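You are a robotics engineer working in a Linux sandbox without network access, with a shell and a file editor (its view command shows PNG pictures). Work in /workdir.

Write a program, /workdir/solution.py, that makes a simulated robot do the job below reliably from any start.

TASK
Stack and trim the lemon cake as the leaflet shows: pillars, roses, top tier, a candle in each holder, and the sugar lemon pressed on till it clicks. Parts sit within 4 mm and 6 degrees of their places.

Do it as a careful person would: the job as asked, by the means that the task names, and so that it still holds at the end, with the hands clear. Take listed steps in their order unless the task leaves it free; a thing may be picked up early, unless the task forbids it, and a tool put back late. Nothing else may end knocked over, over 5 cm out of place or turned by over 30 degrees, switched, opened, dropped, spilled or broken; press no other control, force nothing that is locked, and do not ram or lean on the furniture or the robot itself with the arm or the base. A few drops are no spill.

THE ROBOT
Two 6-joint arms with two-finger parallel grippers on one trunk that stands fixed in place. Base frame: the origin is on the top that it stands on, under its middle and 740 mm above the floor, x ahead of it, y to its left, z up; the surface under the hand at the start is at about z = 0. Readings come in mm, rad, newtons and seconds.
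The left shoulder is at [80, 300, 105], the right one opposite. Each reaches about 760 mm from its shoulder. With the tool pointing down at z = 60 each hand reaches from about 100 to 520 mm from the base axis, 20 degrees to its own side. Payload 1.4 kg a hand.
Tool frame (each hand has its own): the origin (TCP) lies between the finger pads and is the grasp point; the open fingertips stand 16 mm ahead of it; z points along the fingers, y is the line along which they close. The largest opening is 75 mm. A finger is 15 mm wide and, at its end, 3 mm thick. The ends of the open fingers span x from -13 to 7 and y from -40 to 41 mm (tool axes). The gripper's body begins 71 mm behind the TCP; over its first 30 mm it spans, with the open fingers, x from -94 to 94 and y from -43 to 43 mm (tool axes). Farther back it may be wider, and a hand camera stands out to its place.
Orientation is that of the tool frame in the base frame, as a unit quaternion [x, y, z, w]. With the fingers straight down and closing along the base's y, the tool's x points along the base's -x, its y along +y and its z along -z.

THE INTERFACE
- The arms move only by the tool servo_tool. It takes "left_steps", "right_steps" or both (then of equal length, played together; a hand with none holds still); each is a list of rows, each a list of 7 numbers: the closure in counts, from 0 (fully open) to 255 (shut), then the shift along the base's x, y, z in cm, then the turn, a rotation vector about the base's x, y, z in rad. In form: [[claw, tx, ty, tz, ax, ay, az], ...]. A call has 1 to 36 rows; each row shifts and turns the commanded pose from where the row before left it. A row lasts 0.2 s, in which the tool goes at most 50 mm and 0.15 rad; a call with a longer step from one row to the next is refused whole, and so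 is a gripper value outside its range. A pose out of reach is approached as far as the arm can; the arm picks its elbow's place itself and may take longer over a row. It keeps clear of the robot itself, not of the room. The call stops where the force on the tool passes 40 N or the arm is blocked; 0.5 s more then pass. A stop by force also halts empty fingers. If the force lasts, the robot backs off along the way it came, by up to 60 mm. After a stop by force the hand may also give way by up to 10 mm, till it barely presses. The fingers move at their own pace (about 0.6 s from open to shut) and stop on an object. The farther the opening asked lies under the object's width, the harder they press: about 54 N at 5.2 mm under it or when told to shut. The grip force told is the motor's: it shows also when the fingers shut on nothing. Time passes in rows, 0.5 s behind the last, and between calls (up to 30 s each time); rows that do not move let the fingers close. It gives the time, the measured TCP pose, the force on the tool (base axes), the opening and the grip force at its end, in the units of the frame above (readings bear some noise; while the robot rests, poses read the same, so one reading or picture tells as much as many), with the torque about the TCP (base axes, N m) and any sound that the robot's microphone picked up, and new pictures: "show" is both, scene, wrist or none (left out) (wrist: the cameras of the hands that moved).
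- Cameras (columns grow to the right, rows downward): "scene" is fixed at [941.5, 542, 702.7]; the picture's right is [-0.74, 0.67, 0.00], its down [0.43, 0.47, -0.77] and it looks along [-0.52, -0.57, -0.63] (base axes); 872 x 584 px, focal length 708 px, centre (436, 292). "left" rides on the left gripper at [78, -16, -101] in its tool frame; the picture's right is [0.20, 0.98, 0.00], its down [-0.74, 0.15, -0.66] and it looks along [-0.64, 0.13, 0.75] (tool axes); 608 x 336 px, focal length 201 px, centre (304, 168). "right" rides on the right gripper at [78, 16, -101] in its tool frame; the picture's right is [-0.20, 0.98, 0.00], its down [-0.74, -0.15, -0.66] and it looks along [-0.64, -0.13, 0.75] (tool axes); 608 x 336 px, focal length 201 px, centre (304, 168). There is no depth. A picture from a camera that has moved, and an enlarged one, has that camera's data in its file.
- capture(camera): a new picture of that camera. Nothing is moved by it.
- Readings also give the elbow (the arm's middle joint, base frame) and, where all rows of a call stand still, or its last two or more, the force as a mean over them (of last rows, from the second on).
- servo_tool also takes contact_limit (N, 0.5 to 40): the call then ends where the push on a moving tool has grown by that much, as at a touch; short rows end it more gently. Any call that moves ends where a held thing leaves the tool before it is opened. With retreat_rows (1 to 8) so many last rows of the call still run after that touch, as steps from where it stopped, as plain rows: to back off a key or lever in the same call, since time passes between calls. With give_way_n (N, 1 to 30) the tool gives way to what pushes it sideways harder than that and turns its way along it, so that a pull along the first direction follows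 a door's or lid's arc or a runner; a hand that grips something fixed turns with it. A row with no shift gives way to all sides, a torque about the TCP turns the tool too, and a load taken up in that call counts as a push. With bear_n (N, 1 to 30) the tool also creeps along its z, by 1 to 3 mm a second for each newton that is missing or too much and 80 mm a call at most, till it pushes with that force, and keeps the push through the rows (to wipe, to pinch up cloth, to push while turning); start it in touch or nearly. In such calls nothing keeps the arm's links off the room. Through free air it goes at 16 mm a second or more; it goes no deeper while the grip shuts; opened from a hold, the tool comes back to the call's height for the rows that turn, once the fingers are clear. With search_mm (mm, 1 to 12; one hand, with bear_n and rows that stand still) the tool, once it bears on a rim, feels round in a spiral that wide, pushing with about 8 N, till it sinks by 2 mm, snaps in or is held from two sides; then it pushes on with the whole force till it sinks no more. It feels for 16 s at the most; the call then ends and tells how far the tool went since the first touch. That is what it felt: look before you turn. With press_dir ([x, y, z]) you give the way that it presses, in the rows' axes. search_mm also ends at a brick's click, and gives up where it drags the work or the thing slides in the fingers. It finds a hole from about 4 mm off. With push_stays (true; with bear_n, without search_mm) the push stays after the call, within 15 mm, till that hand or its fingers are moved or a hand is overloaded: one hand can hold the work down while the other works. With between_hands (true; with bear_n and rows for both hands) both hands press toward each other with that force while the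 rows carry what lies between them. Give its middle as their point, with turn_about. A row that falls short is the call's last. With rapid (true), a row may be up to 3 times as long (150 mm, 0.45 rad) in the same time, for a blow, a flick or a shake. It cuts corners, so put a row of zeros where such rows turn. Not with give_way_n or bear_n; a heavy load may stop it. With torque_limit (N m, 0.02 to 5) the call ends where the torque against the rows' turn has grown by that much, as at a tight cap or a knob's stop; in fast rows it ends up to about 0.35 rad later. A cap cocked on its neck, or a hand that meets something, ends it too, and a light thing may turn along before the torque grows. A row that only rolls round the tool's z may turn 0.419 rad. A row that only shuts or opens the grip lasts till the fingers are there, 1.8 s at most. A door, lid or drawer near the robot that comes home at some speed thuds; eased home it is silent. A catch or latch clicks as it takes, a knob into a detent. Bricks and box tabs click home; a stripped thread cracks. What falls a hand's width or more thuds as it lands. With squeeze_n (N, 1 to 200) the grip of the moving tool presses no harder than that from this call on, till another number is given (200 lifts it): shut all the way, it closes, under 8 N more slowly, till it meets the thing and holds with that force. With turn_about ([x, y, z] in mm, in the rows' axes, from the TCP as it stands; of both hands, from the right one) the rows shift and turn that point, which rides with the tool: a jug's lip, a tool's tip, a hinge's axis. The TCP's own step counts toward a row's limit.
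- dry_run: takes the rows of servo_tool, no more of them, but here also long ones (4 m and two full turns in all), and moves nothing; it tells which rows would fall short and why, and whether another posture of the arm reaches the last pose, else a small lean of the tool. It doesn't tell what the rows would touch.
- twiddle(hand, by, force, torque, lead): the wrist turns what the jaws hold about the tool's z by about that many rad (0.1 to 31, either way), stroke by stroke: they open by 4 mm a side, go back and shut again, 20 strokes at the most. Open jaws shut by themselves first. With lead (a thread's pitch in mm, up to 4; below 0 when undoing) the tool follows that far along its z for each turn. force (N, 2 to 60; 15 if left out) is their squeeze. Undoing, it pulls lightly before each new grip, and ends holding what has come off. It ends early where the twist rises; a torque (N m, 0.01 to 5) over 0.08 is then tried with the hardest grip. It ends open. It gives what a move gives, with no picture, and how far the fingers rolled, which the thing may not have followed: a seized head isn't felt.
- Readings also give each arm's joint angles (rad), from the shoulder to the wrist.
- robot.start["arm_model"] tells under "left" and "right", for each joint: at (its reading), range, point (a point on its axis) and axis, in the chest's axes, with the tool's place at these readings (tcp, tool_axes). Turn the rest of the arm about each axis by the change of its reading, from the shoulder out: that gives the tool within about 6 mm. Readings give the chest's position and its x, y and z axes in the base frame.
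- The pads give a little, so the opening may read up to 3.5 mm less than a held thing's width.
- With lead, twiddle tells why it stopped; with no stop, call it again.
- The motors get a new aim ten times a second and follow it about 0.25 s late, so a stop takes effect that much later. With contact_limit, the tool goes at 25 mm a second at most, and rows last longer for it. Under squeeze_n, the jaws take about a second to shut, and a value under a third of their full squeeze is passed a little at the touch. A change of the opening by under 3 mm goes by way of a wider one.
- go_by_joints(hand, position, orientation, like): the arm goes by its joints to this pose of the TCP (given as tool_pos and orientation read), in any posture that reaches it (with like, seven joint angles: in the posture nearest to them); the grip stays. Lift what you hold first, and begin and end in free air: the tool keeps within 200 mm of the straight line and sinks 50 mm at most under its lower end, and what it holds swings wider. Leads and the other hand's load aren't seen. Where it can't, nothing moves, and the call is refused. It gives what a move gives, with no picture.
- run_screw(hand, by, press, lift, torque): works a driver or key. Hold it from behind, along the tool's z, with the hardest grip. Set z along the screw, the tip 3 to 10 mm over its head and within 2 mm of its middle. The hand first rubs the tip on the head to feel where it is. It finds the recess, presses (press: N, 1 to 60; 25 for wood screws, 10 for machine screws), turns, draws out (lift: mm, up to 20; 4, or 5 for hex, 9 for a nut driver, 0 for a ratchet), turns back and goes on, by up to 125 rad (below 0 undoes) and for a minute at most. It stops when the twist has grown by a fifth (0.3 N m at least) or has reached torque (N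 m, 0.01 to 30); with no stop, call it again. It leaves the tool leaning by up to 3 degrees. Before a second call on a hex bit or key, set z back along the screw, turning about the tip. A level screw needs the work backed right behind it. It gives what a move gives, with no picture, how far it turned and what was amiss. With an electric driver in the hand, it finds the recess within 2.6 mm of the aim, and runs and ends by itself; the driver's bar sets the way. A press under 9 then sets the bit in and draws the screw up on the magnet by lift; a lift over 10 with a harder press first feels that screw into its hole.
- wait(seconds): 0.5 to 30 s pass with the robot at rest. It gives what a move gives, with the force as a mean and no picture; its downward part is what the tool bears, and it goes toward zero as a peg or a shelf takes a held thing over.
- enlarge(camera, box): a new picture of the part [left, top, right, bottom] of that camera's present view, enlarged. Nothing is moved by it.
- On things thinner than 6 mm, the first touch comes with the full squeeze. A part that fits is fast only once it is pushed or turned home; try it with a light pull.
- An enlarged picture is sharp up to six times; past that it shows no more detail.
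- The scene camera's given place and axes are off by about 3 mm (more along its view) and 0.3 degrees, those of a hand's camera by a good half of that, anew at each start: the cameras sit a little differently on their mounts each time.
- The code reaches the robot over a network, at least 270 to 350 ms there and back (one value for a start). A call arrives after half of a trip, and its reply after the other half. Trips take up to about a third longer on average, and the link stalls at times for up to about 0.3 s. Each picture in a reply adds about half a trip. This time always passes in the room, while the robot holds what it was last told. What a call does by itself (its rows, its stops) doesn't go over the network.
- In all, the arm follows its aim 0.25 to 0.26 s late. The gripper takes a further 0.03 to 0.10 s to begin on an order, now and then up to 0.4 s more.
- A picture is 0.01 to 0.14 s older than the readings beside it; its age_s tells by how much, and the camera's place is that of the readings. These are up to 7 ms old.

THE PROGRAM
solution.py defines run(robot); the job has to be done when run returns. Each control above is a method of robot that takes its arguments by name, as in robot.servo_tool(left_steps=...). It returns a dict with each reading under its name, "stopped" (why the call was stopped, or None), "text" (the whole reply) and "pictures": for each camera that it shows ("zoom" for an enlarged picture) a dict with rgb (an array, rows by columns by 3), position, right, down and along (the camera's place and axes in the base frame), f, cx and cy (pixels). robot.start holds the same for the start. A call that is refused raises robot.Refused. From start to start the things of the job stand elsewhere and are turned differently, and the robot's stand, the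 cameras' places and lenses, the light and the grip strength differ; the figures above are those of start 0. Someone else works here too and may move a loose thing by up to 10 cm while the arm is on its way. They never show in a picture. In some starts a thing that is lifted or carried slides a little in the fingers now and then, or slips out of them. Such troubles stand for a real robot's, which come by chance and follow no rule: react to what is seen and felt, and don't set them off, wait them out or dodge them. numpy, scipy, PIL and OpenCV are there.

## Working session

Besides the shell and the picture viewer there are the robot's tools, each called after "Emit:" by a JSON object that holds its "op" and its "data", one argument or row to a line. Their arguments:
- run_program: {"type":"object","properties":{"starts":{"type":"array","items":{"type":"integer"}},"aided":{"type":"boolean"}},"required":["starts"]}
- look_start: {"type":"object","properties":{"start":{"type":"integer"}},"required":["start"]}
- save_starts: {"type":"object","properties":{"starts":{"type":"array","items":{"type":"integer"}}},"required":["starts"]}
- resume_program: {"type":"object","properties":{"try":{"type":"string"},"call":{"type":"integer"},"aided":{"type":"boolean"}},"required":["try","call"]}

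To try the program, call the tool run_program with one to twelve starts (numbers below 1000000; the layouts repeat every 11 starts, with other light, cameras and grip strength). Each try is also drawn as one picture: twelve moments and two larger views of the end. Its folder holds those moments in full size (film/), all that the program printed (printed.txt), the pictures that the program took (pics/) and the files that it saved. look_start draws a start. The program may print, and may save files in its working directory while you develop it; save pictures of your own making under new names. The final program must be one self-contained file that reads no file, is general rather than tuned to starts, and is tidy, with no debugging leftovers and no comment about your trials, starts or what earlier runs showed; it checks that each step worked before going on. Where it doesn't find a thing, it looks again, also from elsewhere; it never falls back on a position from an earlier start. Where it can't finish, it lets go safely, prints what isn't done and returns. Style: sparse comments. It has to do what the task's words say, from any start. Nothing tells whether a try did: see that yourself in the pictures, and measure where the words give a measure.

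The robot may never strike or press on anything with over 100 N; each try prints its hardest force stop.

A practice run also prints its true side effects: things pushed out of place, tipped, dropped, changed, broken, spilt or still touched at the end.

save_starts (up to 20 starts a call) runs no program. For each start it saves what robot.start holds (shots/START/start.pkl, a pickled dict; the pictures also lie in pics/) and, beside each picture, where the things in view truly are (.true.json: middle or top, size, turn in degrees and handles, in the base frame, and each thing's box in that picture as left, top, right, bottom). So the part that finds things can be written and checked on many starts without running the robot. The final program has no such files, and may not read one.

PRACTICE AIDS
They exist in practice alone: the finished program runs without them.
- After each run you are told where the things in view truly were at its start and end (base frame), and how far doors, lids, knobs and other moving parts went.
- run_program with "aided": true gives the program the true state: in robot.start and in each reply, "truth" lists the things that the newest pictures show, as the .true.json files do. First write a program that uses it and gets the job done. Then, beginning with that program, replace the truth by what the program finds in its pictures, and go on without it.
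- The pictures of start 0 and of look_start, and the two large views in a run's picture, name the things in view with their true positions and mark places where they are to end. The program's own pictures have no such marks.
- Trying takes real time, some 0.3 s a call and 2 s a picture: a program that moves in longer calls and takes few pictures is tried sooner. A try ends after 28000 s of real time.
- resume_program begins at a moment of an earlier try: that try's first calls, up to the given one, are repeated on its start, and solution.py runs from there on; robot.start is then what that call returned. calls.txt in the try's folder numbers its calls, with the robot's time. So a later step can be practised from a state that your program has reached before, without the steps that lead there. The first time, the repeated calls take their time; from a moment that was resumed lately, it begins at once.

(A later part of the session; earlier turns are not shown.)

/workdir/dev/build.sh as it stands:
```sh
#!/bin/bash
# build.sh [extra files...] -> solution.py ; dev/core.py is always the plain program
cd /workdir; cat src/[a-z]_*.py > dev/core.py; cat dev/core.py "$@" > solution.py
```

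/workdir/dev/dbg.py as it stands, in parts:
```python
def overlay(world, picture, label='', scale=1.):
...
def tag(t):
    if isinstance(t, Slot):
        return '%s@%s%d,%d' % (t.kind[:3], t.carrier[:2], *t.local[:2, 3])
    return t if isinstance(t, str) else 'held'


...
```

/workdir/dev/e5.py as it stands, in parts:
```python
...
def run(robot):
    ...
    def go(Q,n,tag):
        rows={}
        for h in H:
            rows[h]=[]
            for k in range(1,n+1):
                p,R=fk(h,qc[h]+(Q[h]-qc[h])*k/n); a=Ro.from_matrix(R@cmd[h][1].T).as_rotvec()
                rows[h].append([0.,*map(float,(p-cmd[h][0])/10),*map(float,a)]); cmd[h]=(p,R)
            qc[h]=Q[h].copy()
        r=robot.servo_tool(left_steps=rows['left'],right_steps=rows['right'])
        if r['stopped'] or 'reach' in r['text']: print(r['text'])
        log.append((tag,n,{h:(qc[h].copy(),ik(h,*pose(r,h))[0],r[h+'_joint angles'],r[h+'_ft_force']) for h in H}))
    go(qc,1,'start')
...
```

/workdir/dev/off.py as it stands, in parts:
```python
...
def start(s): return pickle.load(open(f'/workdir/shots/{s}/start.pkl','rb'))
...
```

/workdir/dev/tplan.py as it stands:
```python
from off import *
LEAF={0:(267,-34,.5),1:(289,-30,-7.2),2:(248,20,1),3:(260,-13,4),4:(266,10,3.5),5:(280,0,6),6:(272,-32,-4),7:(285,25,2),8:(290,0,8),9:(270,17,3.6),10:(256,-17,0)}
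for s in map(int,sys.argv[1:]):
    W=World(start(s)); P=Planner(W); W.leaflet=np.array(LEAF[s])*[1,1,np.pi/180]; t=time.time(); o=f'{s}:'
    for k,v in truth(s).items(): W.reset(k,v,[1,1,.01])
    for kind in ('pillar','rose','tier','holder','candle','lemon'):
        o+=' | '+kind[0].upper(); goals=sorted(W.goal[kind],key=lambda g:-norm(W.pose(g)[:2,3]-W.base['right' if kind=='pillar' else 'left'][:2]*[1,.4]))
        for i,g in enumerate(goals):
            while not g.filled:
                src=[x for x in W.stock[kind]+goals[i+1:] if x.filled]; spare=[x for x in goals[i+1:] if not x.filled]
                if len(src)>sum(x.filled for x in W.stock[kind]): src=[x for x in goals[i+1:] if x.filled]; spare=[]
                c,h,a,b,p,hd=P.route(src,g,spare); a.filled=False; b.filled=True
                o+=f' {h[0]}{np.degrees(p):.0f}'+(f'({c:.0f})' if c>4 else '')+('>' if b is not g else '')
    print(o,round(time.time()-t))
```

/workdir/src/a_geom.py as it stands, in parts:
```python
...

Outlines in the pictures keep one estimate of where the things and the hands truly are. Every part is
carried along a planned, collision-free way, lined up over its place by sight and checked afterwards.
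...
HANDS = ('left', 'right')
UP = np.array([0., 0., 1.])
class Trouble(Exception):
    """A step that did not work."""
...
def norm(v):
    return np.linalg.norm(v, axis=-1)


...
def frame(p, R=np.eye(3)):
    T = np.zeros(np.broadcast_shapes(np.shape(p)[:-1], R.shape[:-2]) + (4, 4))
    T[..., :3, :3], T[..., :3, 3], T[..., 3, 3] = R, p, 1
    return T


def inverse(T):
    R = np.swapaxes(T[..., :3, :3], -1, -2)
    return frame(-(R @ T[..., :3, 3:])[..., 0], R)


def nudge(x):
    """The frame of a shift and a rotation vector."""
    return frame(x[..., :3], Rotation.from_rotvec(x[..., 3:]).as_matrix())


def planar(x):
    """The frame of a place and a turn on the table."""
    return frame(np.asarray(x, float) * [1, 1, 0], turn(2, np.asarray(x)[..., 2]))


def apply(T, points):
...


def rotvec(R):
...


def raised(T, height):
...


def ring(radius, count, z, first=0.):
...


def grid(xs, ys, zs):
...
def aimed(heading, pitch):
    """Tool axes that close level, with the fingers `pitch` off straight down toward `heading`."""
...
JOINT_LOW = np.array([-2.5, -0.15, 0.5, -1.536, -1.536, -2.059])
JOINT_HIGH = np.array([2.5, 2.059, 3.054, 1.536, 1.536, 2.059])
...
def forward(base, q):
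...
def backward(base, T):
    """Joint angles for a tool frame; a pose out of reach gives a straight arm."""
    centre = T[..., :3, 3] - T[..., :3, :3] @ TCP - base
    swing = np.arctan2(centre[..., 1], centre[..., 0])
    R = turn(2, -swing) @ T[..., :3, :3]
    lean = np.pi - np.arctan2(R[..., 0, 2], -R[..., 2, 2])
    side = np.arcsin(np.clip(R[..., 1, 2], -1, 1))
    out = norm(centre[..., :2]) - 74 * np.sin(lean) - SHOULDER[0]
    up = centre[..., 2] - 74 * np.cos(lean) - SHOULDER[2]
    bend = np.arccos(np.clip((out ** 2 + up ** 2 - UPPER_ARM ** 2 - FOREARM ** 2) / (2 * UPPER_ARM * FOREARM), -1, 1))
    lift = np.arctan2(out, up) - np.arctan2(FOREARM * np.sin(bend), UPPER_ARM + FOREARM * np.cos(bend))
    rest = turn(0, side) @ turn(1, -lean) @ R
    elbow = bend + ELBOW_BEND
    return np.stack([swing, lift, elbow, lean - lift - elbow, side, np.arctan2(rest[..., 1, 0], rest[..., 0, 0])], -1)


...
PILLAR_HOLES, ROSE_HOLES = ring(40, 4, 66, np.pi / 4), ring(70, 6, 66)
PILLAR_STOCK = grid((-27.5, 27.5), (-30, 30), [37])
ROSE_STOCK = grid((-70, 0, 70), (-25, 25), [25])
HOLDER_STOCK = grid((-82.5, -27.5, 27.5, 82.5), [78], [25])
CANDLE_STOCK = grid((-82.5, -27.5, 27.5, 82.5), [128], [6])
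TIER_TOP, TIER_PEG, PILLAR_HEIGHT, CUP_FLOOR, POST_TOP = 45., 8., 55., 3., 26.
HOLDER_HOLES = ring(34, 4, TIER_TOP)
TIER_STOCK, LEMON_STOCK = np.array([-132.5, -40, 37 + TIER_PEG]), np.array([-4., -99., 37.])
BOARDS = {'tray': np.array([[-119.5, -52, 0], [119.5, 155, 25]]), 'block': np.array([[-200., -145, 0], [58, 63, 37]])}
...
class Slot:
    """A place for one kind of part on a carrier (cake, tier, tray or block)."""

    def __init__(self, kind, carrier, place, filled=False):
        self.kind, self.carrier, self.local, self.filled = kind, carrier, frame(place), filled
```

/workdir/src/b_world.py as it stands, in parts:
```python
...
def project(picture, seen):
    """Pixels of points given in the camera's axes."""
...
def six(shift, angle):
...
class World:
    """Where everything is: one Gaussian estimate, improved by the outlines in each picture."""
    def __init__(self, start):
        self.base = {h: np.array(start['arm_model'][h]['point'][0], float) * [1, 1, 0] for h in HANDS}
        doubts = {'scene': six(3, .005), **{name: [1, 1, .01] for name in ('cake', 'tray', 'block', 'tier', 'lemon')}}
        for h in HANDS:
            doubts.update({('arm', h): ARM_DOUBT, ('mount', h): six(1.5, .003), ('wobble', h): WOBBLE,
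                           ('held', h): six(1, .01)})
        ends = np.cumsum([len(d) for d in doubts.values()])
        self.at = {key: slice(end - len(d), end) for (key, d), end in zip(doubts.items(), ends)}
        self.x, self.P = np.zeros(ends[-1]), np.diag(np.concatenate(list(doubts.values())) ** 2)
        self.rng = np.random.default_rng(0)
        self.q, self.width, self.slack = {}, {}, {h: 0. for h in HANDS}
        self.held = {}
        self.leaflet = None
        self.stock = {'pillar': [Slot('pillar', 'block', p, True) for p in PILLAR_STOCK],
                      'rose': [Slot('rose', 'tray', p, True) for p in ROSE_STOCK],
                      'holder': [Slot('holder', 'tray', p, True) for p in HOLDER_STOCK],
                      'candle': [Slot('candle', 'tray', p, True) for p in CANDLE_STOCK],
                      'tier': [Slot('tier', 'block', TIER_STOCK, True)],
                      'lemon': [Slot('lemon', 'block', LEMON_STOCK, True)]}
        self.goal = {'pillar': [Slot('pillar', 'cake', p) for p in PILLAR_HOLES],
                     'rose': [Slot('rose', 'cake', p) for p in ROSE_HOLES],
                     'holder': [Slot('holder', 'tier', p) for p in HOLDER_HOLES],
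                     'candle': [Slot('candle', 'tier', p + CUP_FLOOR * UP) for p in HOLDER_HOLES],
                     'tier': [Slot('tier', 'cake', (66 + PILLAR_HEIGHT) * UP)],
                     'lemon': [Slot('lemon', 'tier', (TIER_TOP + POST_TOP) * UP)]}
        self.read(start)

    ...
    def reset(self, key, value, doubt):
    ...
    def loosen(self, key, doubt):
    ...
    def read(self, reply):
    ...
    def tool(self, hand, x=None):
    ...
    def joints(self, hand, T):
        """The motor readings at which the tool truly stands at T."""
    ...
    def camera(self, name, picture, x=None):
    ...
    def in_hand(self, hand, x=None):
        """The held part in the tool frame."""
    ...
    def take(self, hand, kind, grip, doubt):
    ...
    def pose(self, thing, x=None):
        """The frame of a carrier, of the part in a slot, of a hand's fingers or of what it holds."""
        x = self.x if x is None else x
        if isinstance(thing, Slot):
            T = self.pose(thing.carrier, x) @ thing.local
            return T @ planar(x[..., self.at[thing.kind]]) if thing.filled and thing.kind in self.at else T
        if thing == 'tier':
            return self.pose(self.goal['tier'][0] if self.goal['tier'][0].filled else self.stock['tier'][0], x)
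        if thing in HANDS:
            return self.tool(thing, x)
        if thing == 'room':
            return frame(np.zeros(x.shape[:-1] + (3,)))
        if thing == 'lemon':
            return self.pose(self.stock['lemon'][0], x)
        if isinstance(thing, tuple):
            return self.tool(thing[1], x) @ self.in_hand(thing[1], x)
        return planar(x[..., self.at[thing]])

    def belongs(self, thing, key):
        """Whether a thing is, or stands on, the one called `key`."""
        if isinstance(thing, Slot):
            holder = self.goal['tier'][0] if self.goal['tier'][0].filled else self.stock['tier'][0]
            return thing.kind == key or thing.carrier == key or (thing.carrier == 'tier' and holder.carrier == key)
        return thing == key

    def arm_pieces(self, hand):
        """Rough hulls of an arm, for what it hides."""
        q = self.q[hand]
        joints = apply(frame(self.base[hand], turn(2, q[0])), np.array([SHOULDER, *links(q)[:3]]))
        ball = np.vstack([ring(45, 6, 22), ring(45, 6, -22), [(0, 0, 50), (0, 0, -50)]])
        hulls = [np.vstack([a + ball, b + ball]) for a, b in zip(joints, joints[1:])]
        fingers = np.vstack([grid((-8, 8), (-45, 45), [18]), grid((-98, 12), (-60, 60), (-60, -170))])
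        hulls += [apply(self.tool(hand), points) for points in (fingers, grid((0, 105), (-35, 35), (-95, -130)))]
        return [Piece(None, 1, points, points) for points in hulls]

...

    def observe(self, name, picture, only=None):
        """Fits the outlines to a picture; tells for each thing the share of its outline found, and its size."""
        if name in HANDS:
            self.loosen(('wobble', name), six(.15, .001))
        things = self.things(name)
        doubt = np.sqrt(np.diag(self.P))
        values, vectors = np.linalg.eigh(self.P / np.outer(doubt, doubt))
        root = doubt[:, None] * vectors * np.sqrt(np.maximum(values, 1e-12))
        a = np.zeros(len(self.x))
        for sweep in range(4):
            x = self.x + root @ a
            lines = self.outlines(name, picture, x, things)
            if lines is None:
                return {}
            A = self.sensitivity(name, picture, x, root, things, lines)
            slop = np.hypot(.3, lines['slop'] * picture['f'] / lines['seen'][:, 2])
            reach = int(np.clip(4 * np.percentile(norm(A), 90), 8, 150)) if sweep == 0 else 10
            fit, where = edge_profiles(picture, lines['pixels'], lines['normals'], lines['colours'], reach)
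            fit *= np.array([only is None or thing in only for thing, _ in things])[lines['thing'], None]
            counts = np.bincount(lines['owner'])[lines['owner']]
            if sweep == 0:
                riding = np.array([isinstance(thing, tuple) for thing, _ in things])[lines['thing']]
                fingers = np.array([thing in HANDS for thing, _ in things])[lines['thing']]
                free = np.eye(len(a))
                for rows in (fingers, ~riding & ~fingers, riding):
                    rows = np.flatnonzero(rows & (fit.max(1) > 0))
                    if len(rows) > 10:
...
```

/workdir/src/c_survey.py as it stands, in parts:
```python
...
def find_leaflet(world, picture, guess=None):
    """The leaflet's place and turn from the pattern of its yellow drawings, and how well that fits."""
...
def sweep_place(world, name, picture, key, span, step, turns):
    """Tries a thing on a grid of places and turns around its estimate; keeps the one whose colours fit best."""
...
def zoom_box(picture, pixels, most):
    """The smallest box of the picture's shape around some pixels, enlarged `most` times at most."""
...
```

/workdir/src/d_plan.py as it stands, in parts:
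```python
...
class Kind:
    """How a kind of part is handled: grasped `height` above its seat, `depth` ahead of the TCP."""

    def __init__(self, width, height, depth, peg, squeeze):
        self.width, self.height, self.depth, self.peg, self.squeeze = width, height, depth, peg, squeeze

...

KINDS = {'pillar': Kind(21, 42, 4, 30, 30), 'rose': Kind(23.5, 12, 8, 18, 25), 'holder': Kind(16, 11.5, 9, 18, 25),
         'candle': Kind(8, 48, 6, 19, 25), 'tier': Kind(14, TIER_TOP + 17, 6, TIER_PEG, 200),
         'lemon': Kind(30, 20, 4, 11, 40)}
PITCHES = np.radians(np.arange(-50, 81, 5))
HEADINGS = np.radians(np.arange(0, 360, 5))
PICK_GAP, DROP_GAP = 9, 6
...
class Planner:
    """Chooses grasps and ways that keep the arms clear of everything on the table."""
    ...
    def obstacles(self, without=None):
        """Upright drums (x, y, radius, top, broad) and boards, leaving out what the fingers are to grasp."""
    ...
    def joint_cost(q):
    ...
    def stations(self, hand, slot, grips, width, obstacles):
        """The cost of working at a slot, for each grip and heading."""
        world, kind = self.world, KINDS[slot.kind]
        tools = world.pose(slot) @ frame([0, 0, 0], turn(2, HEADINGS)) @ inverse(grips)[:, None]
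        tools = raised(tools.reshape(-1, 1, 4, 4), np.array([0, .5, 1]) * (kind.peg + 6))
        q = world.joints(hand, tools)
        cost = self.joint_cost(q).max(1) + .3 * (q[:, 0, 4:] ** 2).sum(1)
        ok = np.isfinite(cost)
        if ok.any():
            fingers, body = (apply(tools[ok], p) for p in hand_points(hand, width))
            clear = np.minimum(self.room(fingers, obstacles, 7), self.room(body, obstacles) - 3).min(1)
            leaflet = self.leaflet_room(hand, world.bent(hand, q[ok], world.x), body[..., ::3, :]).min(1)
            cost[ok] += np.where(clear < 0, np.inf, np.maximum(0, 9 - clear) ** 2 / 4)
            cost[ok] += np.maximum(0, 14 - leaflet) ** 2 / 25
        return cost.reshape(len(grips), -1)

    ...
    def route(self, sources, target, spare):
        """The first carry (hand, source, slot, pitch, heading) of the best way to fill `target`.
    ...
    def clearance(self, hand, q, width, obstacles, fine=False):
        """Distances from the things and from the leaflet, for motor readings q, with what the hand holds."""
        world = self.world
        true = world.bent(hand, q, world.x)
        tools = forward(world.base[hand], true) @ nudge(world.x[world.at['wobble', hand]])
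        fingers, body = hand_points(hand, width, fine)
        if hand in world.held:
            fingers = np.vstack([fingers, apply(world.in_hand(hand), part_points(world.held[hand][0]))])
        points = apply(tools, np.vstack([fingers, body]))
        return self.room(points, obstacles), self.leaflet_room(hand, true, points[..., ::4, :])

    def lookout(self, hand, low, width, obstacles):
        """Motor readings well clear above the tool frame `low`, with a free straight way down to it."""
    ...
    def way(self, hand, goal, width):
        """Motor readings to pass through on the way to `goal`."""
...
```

```bash
cd /workdir
python - <<'E'
s=open('/workdir/src/a_geom.py').read()
s=s.replace('''    """A place for one kind of part on a carrier (cake, tier, tray or block)."""

    def __init__(self, kind, carrier, place, filled=False):
        self.kind, self.carrier, self.local, self.filled = kind, carrier, frame(place), filled
''','''    """A place on a carrier (cake, tier, tray or block) into which one kind of part sinks by `depth`."""

    def __init__(self, kind, carrier, place, depth):
        self.kind, self.carrier, self.local, self.depth = kind, carrier, frame(place), depth
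        self.filled = carrier in BOARDS
''')
open('/workdir/src/a_geom.py','w').write(s)
s=open('/workdir/src/b_world.py').read()
a=s.index("        self.stock = {"); b=s.index("        self.read(start)")
s=s[:a]+'''        self.stock = {'pillar': [Slot('pillar', 'block', p, 30) for p in PILLAR_STOCK],
                      'rose': [Slot('rose', 'tray', p, 18) for p in ROSE_STOCK],
                      'tier': [Slot('tier', 'block', TIER_STOCK, 12)],
                      'holder': [Slot('holder', 'tray', p, 18) for p in HOLDER_STOCK],
                      'candle': [Slot('candle', 'tray', p, 19) for p in CANDLE_STOCK],
                      'lemon': [Slot('lemon', 'block', LEMON_STOCK, 12)]}
        self.goal = {'pillar': [Slot('pillar', 'cake', p, 30) for p in PILLAR_HOLES],
                     'rose': [Slot('rose', 'cake', p, 18) for p in ROSE_HOLES],
                     'tier': [Slot('tier', 'cake', (66 + PILLAR_HEIGHT) * UP, TIER_PEG)],
                     'holder': [Slot('holder', 'tier', p, 18) for p in HOLDER_HOLES],
                     'candle': [Slot('candle', 'tier', p + CUP_FLOOR * UP, 13 - CUP_FLOOR) for p in HOLDER_HOLES],
                     'lemon': [Slot('lemon', 'tier', (TIER_TOP + POST_TOP) * UP, 11)]}
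'''+s[b:]
s=s.replace("def observe(self, name, picture, only=None):","def observe(self, name, picture, only=None, search=True):")
s=s.replace("for sweep in range(4):","for sweep in range(0 if search else 1, 4):")
s=s.replace("only is None or thing in only for","only is None or self.belongs(thing, only) for")
s=s.replace('''    def arm_pieces(self''','''    def share(self, seen, key):
        """The share of the outline of a thing, and of all on it, that a picture showed; and how much of it was in view."""
        found = np.array([seen[thing] for thing in seen if self.belongs(thing, key)] + [(0, 0)])
        return found[:, 0] @ found[:, 1] / max(1, found[:, 1].sum()), found[:, 1].sum()

    def arm_pieces(self''')
s=s.replace("return thing.kind == key or thing.carrier == key or","return key in (thing, thing.kind, thing.carrier) or")
s=s.replace("            return self.pose(self.stock['lemon'][0], x)\n","            return self.pose(self.goal['lemon'][0] if self.goal['lemon'][0].filled else self.stock['lemon'][0], x)\n")
open('/workdir/src/b_world.py','w').write(s)
s=open('/workdir/src/d_plan.py').read()
s=s.replace("(kind.peg + 6)","(slot.depth + 6)").replace("world, kind = self.world, KINDS[slot.kind]\n        tools","world = self.world\n        tools")
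s=s.replace("def __init__(self, width, height, depth, peg, squeeze):\n        self.width, self.height, self.depth, self.peg, self.squeeze = width, height, depth, peg, squeeze","def __init__(self, width, height, depth, tip, squeeze):\n        self.width, self.height, self.depth, self.tip, self.squeeze = width, height, depth, tip, squeeze")
a=s.index("KINDS = {"); b=s.index("PITCHES =")
s=s[:a]+'''KINDS = {'pillar': Kind(21, 42, 4, -30, 30), 'rose': Kind(23.5, 12, 8, -18, 25), 'holder': Kind(16, 11.5, 9, -18, 25),
         'candle': Kind(8, 48, 6, 0, 25), 'tier': Kind(14, TIER_TOP + 17, 6, -TIER_PEG, 200),
         'lemon': Kind(30, 20, 4, 0, 40)}
'''+s[b:]
open('/workdir/src/d_plan.py','w').write(s)
E
cat > src/e_job.py <<'E'


# ---------------------------------------------------------------- moving

PLAY = np.array([3, 6.5, 6.5, 6.5, 4.5, 3.5]) / 1000
PARKED = {'left': np.array([.75, .05, 1.45, 1.2, 0, 0]), 'right': np.array([-.75, .05, 1.45, 1.2, 0, 0])}
FAST, STEADY, SLOW = 32., 12., 5.


class Arm:
    """Moves one arm by its joints, allowing for their sag and for the play that friction gives them."""

    def __init__(self, robot, world, hand):
        self.robot, self.world, self.hand = robot, world, hand
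        self.aim = forward(world.base[hand], world.q[hand])
        self.sag, self.side = np.zeros(6), np.zeros(6)
        self.opening = world.width[hand]
        self.reply = robot.start

    def send(self, rows, **options):
        world, hand = self.world, self.hand
        claw = float(np.clip(255 * (1 - self.opening / 75), 0, 255))
        self.reply = self.robot.servo_tool(**{hand + '_steps': [[claw, *map(float, row)] for row in rows]}, **options)
        world.read(self.reply)
        if self.reply['stopped'] or 'out of reach' in self.reply['text']:
            self.aim, self.sag, self.side = forward(world.base[hand], world.q[hand]), np.zeros(6), np.zeros(6)
            return False
        return True

    def grip(self, opening, **options):
        self.opening = opening
        self.send([np.zeros(6)], **options)

    def move(self, path, speed, learn=1.):
        """Goes through motor readings at `speed` mm a row; `learn` is how much of the miss counts as sag."""
        base = self.world.base[self.hand]
        corners = np.array([self.world.q[self.hand], *path])
        dense = np.vstack([corners[:1]] + [np.linspace(a, b, 13)[1:] for a, b in zip(corners, corners[1:])])
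        T = forward(base, dense)
        turns = norm(rotvec(T[1:, :3, :3] @ np.swapaxes(T[:-1, :3, :3], 1, 2)))
        length = np.r_[0, np.cumsum(np.maximum(norm(np.diff(T[:, :3, 3], axis=0)), 300 * turns) + 1e-6)]
        count = int(length[-1] / speed) + 1
        pace = np.ones(count) if count < 3 else np.r_[.4, np.ones(count - 1), .6, .25]
        marks = np.cumsum(pace) / pace.sum() * length[-1]
        rows, before = [], corners[0]
        for q in np.array([np.interp(marks, length, column) for column in dense.T]).T:
            self.side, before = np.clip(self.side + (q - before) / .003, -1, 1), q
            aim = forward(base, np.clip(q + self.sag + PLAY * self.side, JOINT_LOW - [0, 1, .15, -.005, -.005, -.005], JOINT_HIGH - .005))
            row = np.r_[(aim - self.aim)[:3, 3] / 10, rotvec(aim[:3, :3] @ self.aim[:3, :3].T)]
            parts = int(max(norm(row[:3]) / 4.9, norm(row[3:]) / .145)) + 1
            rows, self.aim = rows + [row / parts] * parts, aim
        if not all(self.send(rows[k:k + 36]) for k in range(0, len(rows), 36)):
            return False
        self.sag += learn * (corners[-1] - self.world.q[self.hand])
        return True

    def miss(self, T, point):
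        """How far a point of the tool stands from where it would with the tool at T."""
        return (apply(self.world.tool(self.hand), point[None]) - apply(T, point[None]))[0]

    def settle(self, T, within, point=np.zeros(3), tries=4, speed=STEADY):
        for _ in range(tries):
            if norm(self.miss(T, point) * [1, 1, .7]) < within:
                break
            if not self.move([self.world.joints(self.hand, T)], speed, .8):
                break
        return norm(self.miss(T, point))

    def straight(self, T, speed, learn):
        """Goes to T along a straight line."""
        now = self.world.tool(self.hand)
        t = np.linspace(0, 1, 5)[1:, None]
        turns = Rotation.from_rotvec(t * rotvec(T[:3, :3] @ now[:3, :3].T)).as_matrix()
        line = frame(now[:3, 3] + t * (T - now)[:3, 3], turns @ now[:3, :3])
        return self.move(self.world.joints(self.hand, line), speed, learn)


# ---------------------------------------------------------------- the job

class Moved(Trouble):
    """A thing is no longer where it was seen."""


class Job:
    def __init__(self, robot):
        self.robot, self.world = robot, World(robot.start)
        self.planner = Planner(self.world)
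        self.arms = {hand: Arm(robot, self.world, hand) for hand in HANDS}
        self.wide = dict(robot.start['pictures'])
        self.ready = set()

    def note(self, *words):
        pass

    # looking

    def zoom(self, name, points, most):
        pixels = project(self.wide[name], apply(inverse(self.world.camera(name, self.wide[name])), points))
        return self.robot.enlarge(camera=name, box=zoom_box(self.wide[name], pixels, most))['pictures']['zoom']

    def scene(self):
        self.wide['scene'] = self.robot.capture(camera='scene')['pictures']['scene']
        return self.wide['scene']

    def extent(self, key):
        if key in BOARDS:
            return apply(self.world.pose(key), grid(*(BOARDS[key] + [[-15, -15, 0], [15, 15, 50]]).T))
        radius, height = {'cake': (115, 130), 'tier': (75, 85), 'lemon': (60, 40)}[key]
        return apply(self.world.pose(key), np.vstack([ring(radius, 8, 0), ring(radius / 2, 8, height)]))

    def pin_down(self, key, turns):
        """Refines a roughly known place in an enlarged scene picture; tells whether the thing is there."""
        world = self.world
        picture = self.zoom('scene', self.extent(key), 5)
        sweep_place(world, 'scene', picture, key, 15, 3, turns)
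        sweep_place(world, 'scene', picture, key, 3, 1, np.radians([-2, -1, 0, 1, 2]) if len(turns) > 1 else turns)
        world.reset(key, world.x[world.at[key]].copy(), [30, 30, .3 if len(turns) > 1 else .01])
        saved = world.x.copy(), world.P.copy()
        share, amount = world.share(world.observe('scene', picture, key, False), key)
        self.note('pin', key, share, amount, world.x[world.at[key]])
        if share > .6 and amount > 25:
            return True
        world.x, world.P = saved
        return False

    def survey(self):
        world, picture = self.world, self.scene()
        tens = np.radians(np.arange(-40, 41, 10))
        middles = {'cake': (450, 0), 'tray': (480, 320), 'block': (420, -260)}
        for key, middle in middles.items():
            world.reset(key, (*middle, np.pi / 2), [30, 30, .3])
        for key in middles:
            sweep_place(world, 'scene', picture, key, 260, 10, [0] if key == 'cake' else tens)
        world.leaflet = find_leaflet(world, picture)[0]
        for key, most, step in (('cake', 90, 4), ('tray', 10, 2), ('block', 10, 2), ('tier', 45, 3), ('lemon', 0, 1)):
            if not self.pin_down(key, np.radians(np.arange(-most, most + 1, step))):
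                raise Trouble(f'the {key} was not found')

    def root(self, slot):
        return 'cake' if slot.carrier == 'tier' else slot.carrier

    def look(self, hand, slot, radius=45):
        """Looks at a slot with a hand's camera and improves the estimate."""
        world = self.world
        T = world.pose(slot)
        if slot.kind == 'tier':
            radius = 95
        points = [apply(T, ring(radius, 8, -55 if slot is world.goal['tier'][0] else 0)), apply(T, np.array([[0, 0, KINDS[slot.kind].height + 10.]])),
                  apply(world.tool(hand), grid([7], (-22, 22), (16, -10)))]
        picture = self.zoom(hand, np.vstack(points), 3.2)
        key, held = self.root(slot), ('held', hand)
        saved = world.x.copy(), world.P.copy()
        for attempt in range(3):
            seen = world.observe(hand, picture)
            there, amount = world.share(seen, key)
            grasped = world.share(seen, held)[0] if hand in world.held else 1
            self.note('look', hand, there, amount, grasped)
            if (there > .6 or amount < 25) and grasped > .55:
                return seen
            world.x, world.P = saved[0].copy(), saved[1].copy()
            if there <= .6:
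                world.loosen(('wobble', hand), six(2 + 2 * attempt, .01))
            if grasped <= .55:
                world.loosen(held, np.array([2, 2, 4, .06, .06, .01]) * (1 + attempt))
        world.x, world.P = saved
        raise Trouble(f'the {slot.kind} or the {key} is not seen where it should be')

    # moving about

    def travel(self, hand, goal, opening=None):
        arm = self.arms[hand]
        if opening is not None:
            arm.opening = opening
        width = max(self.world.width[hand], arm.opening)
        path = self.planner.way(hand, goal, width)
        self.note('travel', hand, self.planner.lack)
        if not arm.move(path, FAST, .7):
            raise Trouble(f'the {hand} arm was stopped on its way')

    def park(self, hand):
        if norm(self.world.q[hand] - PARKED[hand]) > .1:
            self.travel(hand, PARKED[hand])

    def approach(self, hand, slot, low, opening):
        """Brings a hand to a lookout above the tool frame `low`."""
        self.park(HANDS[hand == 'left'])
        width = self.world.width[hand] if opening is None else opening
        self.travel(hand, self.planner.lookout(hand, low, width, self.planner.obstacles(slot)), opening)

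    def withdraw(self, hand, without=None):
        arm = self.arms[hand]
        goal = self.planner.lookout(hand, self.world.tool(hand), self.world.width[hand], self.planner.obstacles(without))
        arm.move([goal], STEADY, .7)

    def get_bearings(self, hand):
        """Two first looks from high up, which tell how the arm and its camera are off."""
        world = self.world
        self.park(HANDS[hand == 'left'])
        for key in ('tray' if hand == 'left' else 'block', 'cake'):
            middle = world.pose(key)[:3, 3]
            out = middle - world.base[hand]
            heading = np.arctan2(out[1], out[0])
            options = grid(np.radians([-25, 0, 25]), np.radians([15, 25, 35]), (0, 40, 80))
            places = middle + [0, 0, 185] - options[:, 2:] * out / norm(out)
            q = world.joints(hand, frame(places, aimed(heading + options[:, 0], options[:, 1])))
            clear, leaflet = self.planner.clearance(hand, q, 40, self.planner.obstacles())
            cost = self.planner.joint_cost(q) + np.maximum(0, 40 - np.minimum(clear, leaflet)) / 5 + abs(options) @ [1, 2, .01]
            self.travel(hand, q[cost.argmin()], 40)
            picture = self.zoom(hand, np.vstack([self.extent(key), apply(world.tool(hand), grid([7], (-30, 30), (16, -15)))]), 2)
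            share = world.share(world.observe(hand, picture), key)
            self.note('bearings', hand, key, share)
            if share[0] < .6:
                raise Trouble(f'the {hand} camera does not see the {key}')
        self.ready.add(hand)

    # picking and placing

    def pick(self, hand, slot, pitch, heading):
        world, arm, kind = self.world, self.arms[hand], KINDS[slot.kind]

        def grasp(height=0.):
            return raised(world.pose(slot) @ planar([0, 0, heading]) @ inverse(kind.grip(pitch)), height)
        self.approach(hand, slot, grasp(slot.depth + 6), kind.width + PICK_GAP)
        self.look(hand, slot, 60)
        arm.move([world.joints(hand, grasp(slot.depth + 6))], STEADY, .8)
        self.look(hand, slot)
        arm.settle(grasp(slot.depth + 6), 1.5)
        arm.straight(grasp(1), STEADY, .8)
        left = arm.settle(grasp(), .9, tries=3)
        self.note('at grasp', arm.miss(grasp(), np.zeros(3)))
        if left > 4:
            raise Trouble(f'the fingers did not get down to the {slot.kind}')
        arm.grip(0, squeeze_n=kind.squeeze)
        if abs(world.width[hand] - kind.width + 1.5) > 3:
            raise Trouble(f'the grasp missed the {slot.kind}')
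        self.look(hand, slot)
        grip = inverse(world.tool(hand)) @ world.pose(slot)
        self.note('grasped', world.width[hand], (grip @ [0, 0, kind.height, 1])[:3], grip[1, 2])
        grip = nudge(np.r_[0, 0, 0, np.cross(grip[:3, 2], [0, -1, 0]) * grip[1, 2]]) @ grip
        grip[1, 3] = 0
        world.take(hand, slot.kind, grip, [.6, .6, .6, .015, .015, .02 if slot.kind == 'tier' else .001])
        slot.filled = False
        self.bare_sag = arm.sag.copy()
        top = raised(world.tool(hand), slot.depth + 6)
        arm.straight(top, SLOW, .8)
        if arm.miss(top, np.zeros(3))[2] < -3:
            arm.settle(top, 3, tries=3)
        self.note('lifted', arm.miss(top, np.zeros(3)), world.width[hand], arm.reply[hand + '_ft_force'])
        self.withdraw(hand)

    def place(self, hand, slot):
        world, arm, kind = self.world, self.arms[hand], KINDS[slot.kind]
        costs = self.planner.stations(hand, slot, world.in_hand(hand)[None], kind.width + DROP_GAP, self.planner.obstacles())[0]
        if slot.kind == 'tier':
            costs[np.arange(len(costs)) % (len(costs) // 4) > 0] = np.inf
        if not np.isfinite(costs.min()):
            raise Trouble(f'there is no room to set the {slot.kind} down')
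        heading = HEADINGS[costs.argmin()]
        self.note('place', costs.min())

        def seat(height=0.):
            return raised(world.pose(slot) @ planar([0, 0, heading]) @ inverse(world.in_hand(hand)), height)

        def tip():
            return (world.in_hand(hand) @ [0, 0, kind.tip, 1])[:3]
        self.approach(hand, slot, seat(slot.depth + 6), None)
        self.look(hand, slot, 60)
        arm.move([world.joints(hand, seat(slot.depth + 9))], STEADY, .8)
        for attempt in range(4):
            for look in range(5):
                self.look(hand, slot)
                miss = arm.miss(seat(slot.depth + 3.5), tip())
                self.note('hover', miss)
                if norm(miss[:2]) < .8 and abs(miss[2]) < 2:
                    break
                arm.settle(seat(slot.depth + 3.5), .5, tip(), 3)
            entered = seat(slot.depth - 6)
            arm.straight(entered, SLOW, 0)
            if arm.miss(entered, tip())[2] > 2:
                arm.straight(raised(entered, -2), SLOW, 0)
            self.note('entered', arm.miss(entered, tip()), arm.reply[hand + '_ft_force'])
            if arm.miss(entered, tip())[2] < 3:
                break
            self.look(hand, slot)
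            arm.straight(seat(slot.depth + 5), SLOW, 0)
            world.loosen(('held', hand), [1.5, 1.5, 2, .03, .03, .001])
        else:
            raise Trouble(f'the {slot.kind} does not go in')
        if slot.kind == 'tier':
            arm.sag = self.bare_sag
        for push in (0, 3, 6):
            arm.straight(seat(-push), SLOW, 0)
            self.note('seated', arm.miss(seat(), tip()), arm.reply[hand + '_ft_force'])
            if arm.miss(seat(), tip())[2] < 1.5:
                break
        if slot.kind == 'lemon':
            self.press(hand, seat())
        self.look(hand, slot)
        arm.grip(kind.width + DROP_GAP)
        del world.held[hand]
        slot.filled = True
        if slot.kind in world.at:
            world.reset(slot.kind, 0, [.6, .6, .015])
        arm.straight(raised(seat_tool := world.tool(hand), slot.depth / 2 + 10), STEADY, .8)
        self.withdraw(hand)
        seen = self.look(hand, slot)
        self.note('placed', seen.get(slot))

    def press(self, hand, seat):
        arm = self.arms[hand]
        for push in range(4, 30, 4):
            arm.straight(raised(seat, -push), SLOW, 0)
            self.note('press', push, arm.miss(seat, np.zeros(3)), arm.reply[hand + '_ft_force'], arm.reply['text'][-200:])
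            if 'click' in arm.reply['text']:
                break
        arm.straight(seat, SLOW, 0)

    def fill(self, kind):
        """Fills all places of one kind, the ones that are hardest to get at first."""
        world = self.world
        side = world.base['right' if world.stock[kind][0].carrier == 'block' else 'left']
        goals = sorted(world.goal[kind], key=lambda slot: -norm(world.pose(slot)[:2, 3] - side[:2] * [1, .4]))
        for index, goal in enumerate(goals):
            later = goals[index + 1:]
            while not goal.filled:
                waiting = [slot for slot in later if slot.filled]
                cost, hand, source, slot, pitch, heading = self.planner.route(
                    waiting or [slot for slot in world.stock[kind] if slot.filled], goal, [] if waiting else later)
                self.note('ROUTE', kind, hand, cost, np.degrees(pitch), source, slot)
                if not np.isfinite(cost):
                    raise Trouble(f'no way was found to bring the {kind} to its place')
                if hand not in self.ready:
                    self.get_bearings(hand)
                    continue
                self.pick(hand, source, pitch, heading)
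                self.place(hand, slot)

    def run(self):
        for hand, arm in self.arms.items():
            up = raised(self.world.tool(hand), 90)
            arm.move([self.world.joints(hand, up), PARKED[hand]], FAST, .7)
        self.survey()
        for kind in self.world.goal:
            self.fill(kind)
        for hand in HANDS:
            self.park(hand)


def run(robot):
    try:
        Job(robot).run()
    except Trouble as trouble:
        print('Not finished:', trouble)
E
cat > dev/log.py <<'E'


import pickle, time, traceback, copy, os
np.set_printoptions(precision=2, suppress=True, linewidth=200)
_LOG = {'n': 0, 'calls': 0, 't': 0., 't0': time.time()}
def _w(*words):
    f = lambda w: '%.2f' % w if isinstance(w, float) else tag(w) if isinstance(w, Slot) else str(np.array(w)) if isinstance(w, (tuple, list)) else str(w)
    with open('log.txt', 'a') as o: o.write('%4d %5.0f %s\n' % (_LOG['calls'], _LOG['t'], ' '.join(map(f, words))))
Job.note = lambda self, *words: _w(*words)
_observe = World.observe
def _obs(self, name, picture, *a, **k):
    n = _LOG['n'] = _LOG['n'] + 1
    self.last = None
    if _LOG.get('pic') is not picture:
        _LOG['pic'], _LOG['k'] = picture, n
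        cv2.imwrite('i%03d.png' % n, picture['rgb'][..., ::-1])
    before = copy.deepcopy(self)
    r = _observe(self, name, picture, *a, **k)
    cv2.imwrite('o%03d.jpg' % n, overlay(self, picture, str(n)))
    pickle.dump((before.__dict__, name, {q: v for q, v in picture.items() if q != 'rgb'}, _LOG['k'], a, k, self.x), open('s%03d.pkl' % n, 'wb')) if False else None
    d = dict(before.__dict__); d['stock'] = {q: [s.filled for s in v] for q, v in d['stock'].items()}; d['goal'] = {q: [s.filled for s in v] for q, v in d['goal'].items()}; d.pop('rng')
    pickle.dump((d, name, {q: v for q, v in picture.items() if q != 'rgb'}, _LOG['k'], [x for x in a if not isinstance(x, Slot)], self.x), open('s%03d.pkl' % n, 'wb'))
    _w('  obs', n, name, '%.1f' % self.last[4] if self.last else '-')
    return r
World.observe = _obs
class _Counted:
    def __init__(s, r): s._r = r; s.start = r.start; s.Refused = r.Refused
    def __getattr__(s, n):
        def f(**k):
            r = getattr(s._r, n)(**k); _LOG['calls'] += 1; _LOG['t'] = r.get('time', _LOG['t'])
            extra = [l for l in r['text'].split('\n') if not l.startswith(('left_', 'right_', 'time', 'chest', 'left joints', 'right joints'))]
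            if n == 'servo_tool' and (r['stopped'] or extra): _w('  REPLY', r['stopped'], ' | '.join(extra)[:300])
            return r
        return f
_run = run
def run(robot):
    try:
        _run(_Counted(robot))
    except Exception:
        print(traceback.format_exc()[-700:])
    print('real %.0f s' % (time.time() - _LOG['t0']))
E
bash dev/build.sh dev/dbg.py dev/log.py; python -c "import solution"
```

```text
(no output)
```

Emit:
{"op": "run_program", "data": {
  "starts": [2,3,5]
}}

```text
start 2: the program ran to its end; ended at 136 s after 86 calls; force stops 0; side effects: none; picture: runs/009_start2/film.png
truly, at the start (base frame, mm): bottom cake tier middle [397.0, 141.0, 33.0], turned 87.0 degrees; cake pillar middle [400.0, -131.0, 49.0], turned 105.0 degrees; cake pillar middle [386.0, -78.0, 49.0], turned 105.0 degrees; cake pillar middle [342.0, -146.0, 49.0], turned 105.0 degrees; cake pillar middle [328.0, -93.0, 49.0], turned 105.0 degrees; sugar rose middle [467.0, 341.0, 25.0], turned 80.0 degrees; sugar rose middle [479.0, 410.0, 25.0], turned 80.0 degrees; sugar rose middle [491.0, 479.0, 25.0], turned 80.0 degrees; sugar rose middle [418.0, 349.0, 25.0], turned 80.0 degrees; sugar rose middle [430.0, 418.0, 25.0], turned 80.0 degrees; sugar rose middle [441.0, 487.0, 25.0], turned 80.0 degrees; top cake tier middle [437.0, -230.0, 82.0], turned 105.0 degrees; candle holder middle [364.0, 346.0, 22.0], turned 80.0 degrees; cake candle middle [314.0, 354.0, 38.0], turned 80.0 degrees; candle holder middle [373.0, 400.0, 22.0], turned 80.0 degrees; cake candle middle [323.0, 408.0, 38.0], turned 80.0 degrees
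truly, at the end (base frame, mm): bottom cake tier middle [397.0, 141.0, 33.0], turned 87.0 degrees; cake pillar middle [400.0, -131.0, 49.0], turned 105.0 degrees; cake pillar middle [386.0, -78.0, 49.0], turned 105.0 degrees; cake pillar middle [427.0, 168.0, 79.0], turned 99.0 degrees; cake pillar middle [328.0, -93.0, 49.0], turned 105.0 degrees; sugar rose middle [467.0, 341.0, 25.0], turned 80.0 degrees; sugar rose middle [479.0, 410.0, 25.0], turned 80.0 degrees; sugar rose middle [491.0, 479.0, 25.0], turned 80.0 degrees; sugar rose middle [418.0, 349.0, 25.0], turned 80.0 degrees; sugar rose middle [430.0, 418.0, 25.0], turned 80.0 degrees; sugar rose middle [441.0, 487.0, 25.0], turned 80.0 degrees; top cake tier middle [437.0, -230.0, 82.0], turned 105.0 degrees; candle holder middle [364.0, 346.0, 22.0], turned 80.0 degrees; cake candle middle [314.0, 354.0, 38.0], turned 80.0 degrees; candle holder middle [373.0, 400.0, 22.0], turned 80.0 degrees; cake candle middle [323.0, 408.0, 38.0], turned 80.0 degrees
Not finished: the fingers did not get down to the pillar
real 192 s

start 3: the program ran to its end; ended at 260 s after 154 calls; force stops 0; side effects: none; picture: runs/009_start3/film.png
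truly, at the start (base frame, mm): bottom cake tier middle [474.0, -37.0, 33.0], turned 63.0 degrees; cake pillar middle [424.0, -320.0, 49.0], turned 82.0 degrees; cake pillar middle [432.0, -266.0, 49.0], turned 82.0 degrees; cake pillar middle [365.0, -312.0, 49.0], turned 82.0 degrees; cake pillar middle [372.0, -257.0, 49.0], turned 82.0 degrees; sugar rose middle [520.0, 182.0, 25.0], turned 82.0 degrees; sugar rose middle [529.0, 251.0, 25.0], turned 82.0 degrees; sugar rose middle [539.0, 321.0, 25.0], turned 82.0 degrees; sugar rose middle [470.0, 189.0, 25.0], turned 82.0 degrees; sugar rose middle [480.0, 258.0, 25.0], turned 82.0 degrees; sugar rose middle [490.0, 328.0, 25.0], turned 82.0 degrees; top cake tier middle [419.0, -426.0, 82.0], turned 82.0 degrees; candle holder middle [416.0, 184.0, 22.0], turned 82.0 degrees; cake candle middle [366.0, 191.0, 38.0], turned 82.0 degrees; candle holder middle [424.0, 238.0, 22.0], turned 82.0 degrees; cake candle middle [374.0, 245.0, 38.0], turned 82.0 degrees
truly, at the end (base frame, mm): bottom cake tier middle [474.0, -37.0, 33.0], turned 63.0 degrees; cake pillar middle [511.0, -25.0, 79.0], turned 99.0 degrees; cake pillar middle [486.0, -75.0, 79.0], turned 170.0 degrees; cake pillar middle [436.0, -49.0, 79.0], turned -175.0 degrees; cake pillar middle [461.0, 2.0, 79.0], turned 174.0 degrees; sugar rose middle [520.0, 182.0, 25.0], turned 82.0 degrees; sugar rose middle [529.0, 251.0, 25.0], turned 82.0 degrees; sugar rose middle [539.0, 321.0, 25.0], turned 82.0 degrees; sugar rose middle [470.0, 189.0, 25.0], turned 82.0 degrees; sugar rose middle [480.0, 258.0, 25.0], turned 82.0 degrees; sugar rose middle [490.0, 328.0, 25.0], turned 82.0 degrees; top cake tier middle [419.0, -426.0, 82.0],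 turned 82.0 degrees; candle holder middle [416.0, 184.0, 22.0], turned 82.0 degrees; cake candle middle [366.0, 191.0, 38.0], turned 82.0 degrees; candle holder middle [424.0, 238.0, 22.0], turned 82.0 degrees; cake candle middle [374.0, 245.0, 38.0], turned 82.0 degrees
Not finished: the left camera does not see the cake
real 380 s

start 5: the program ran to its end; ended at 252 s after 163 calls; force stops 0; side effects: ck leaflet is still touched; picture: runs/009_start5/film.png
truly, at the start (base frame, mm): bottom cake tier middle [487.0, -89.0, 33.0], turned 75.0 degrees; cake pillar middle [461.0, -340.0, 49.0], turned 92.0 degrees; cake pillar middle [459.0, -285.0, 49.0], turned 92.0 degrees; cake pillar middle [401.0, -343.0, 49.0], turned 92.0 degrees; cake pillar middle [399.0, -288.0, 49.0], turned 92.0 degrees; sugar rose middle [517.0, 211.0, 25.0], turned 77.0 degrees; sugar rose middle [532.0, 279.0, 25.0], turned 77.0 degrees; sugar rose middle [548.0, 347.0, 25.0], turned 77.0 degrees; sugar rose middle [468.0, 222.0, 25.0], turned 77.0 degrees; sugar rose middle [484.0, 290.0, 25.0], turned 77.0 degrees; sugar rose middle [499.0, 358.0, 25.0], turned 77.0 degrees; top cake tier middle [475.0, -445.0, 82.0], turned 92.0 degrees; candle holder middle [414.0, 221.0, 22.0], turned 77.0 degrees; cake candle middle [365.0, 232.0, 38.0], turned 77.0 degrees; candle holder middle [426.0, 275.0, 22.0], turned 77.0 degrees; cake candle middle [377.0, 286.0, 38.0], turned 77.0 degrees
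truly, at the end (base frame, mm): bottom cake tier middle [488.0, -89.0, 33.0], turned 75.0 degrees; cake pillar middle [522.0, -68.0, 79.0], turned 91.0 degrees; cake pillar middle [508.0, -124.0, 79.0], turned 87.0 degrees; cake pillar middle [467.0, -54.0, 79.0], turned 75.0 degrees; cake pillar middle [453.0, -109.0, 79.0], turned 65.0 degrees; sugar rose middle [517.0, 211.0, 25.0], turned 77.0 degrees; sugar rose middle [532.0, 279.0, 25.0], turned 77.0 degrees; sugar rose middle [548.0, 347.0, 25.0], turned 77.0 degrees; sugar rose middle [468.0, 222.0, 25.0], turned 77.0 degrees; sugar rose middle [484.0, 290.0, 25.0], turned 77.0 degrees; sugar rose middle [499.0, 358.0, 25.0], turned 77.0 degrees; top cake tier middle [475.0, -445.0, 82.0], turned 92.0 degrees; candle holder middle [414.0, 221.0, 22.0], turned 77.0 degrees; cake candle middle [365.0, 232.0, 38.0], turned 77.0 degrees; candle holder middle [426.0, 275.0, 22.0], turned 77.0 degrees; cake candle middle [377.0, 286.0, 38.0], turned 77.0 degrees
Not finished: the left camera does not see the cake
real 358 s
```

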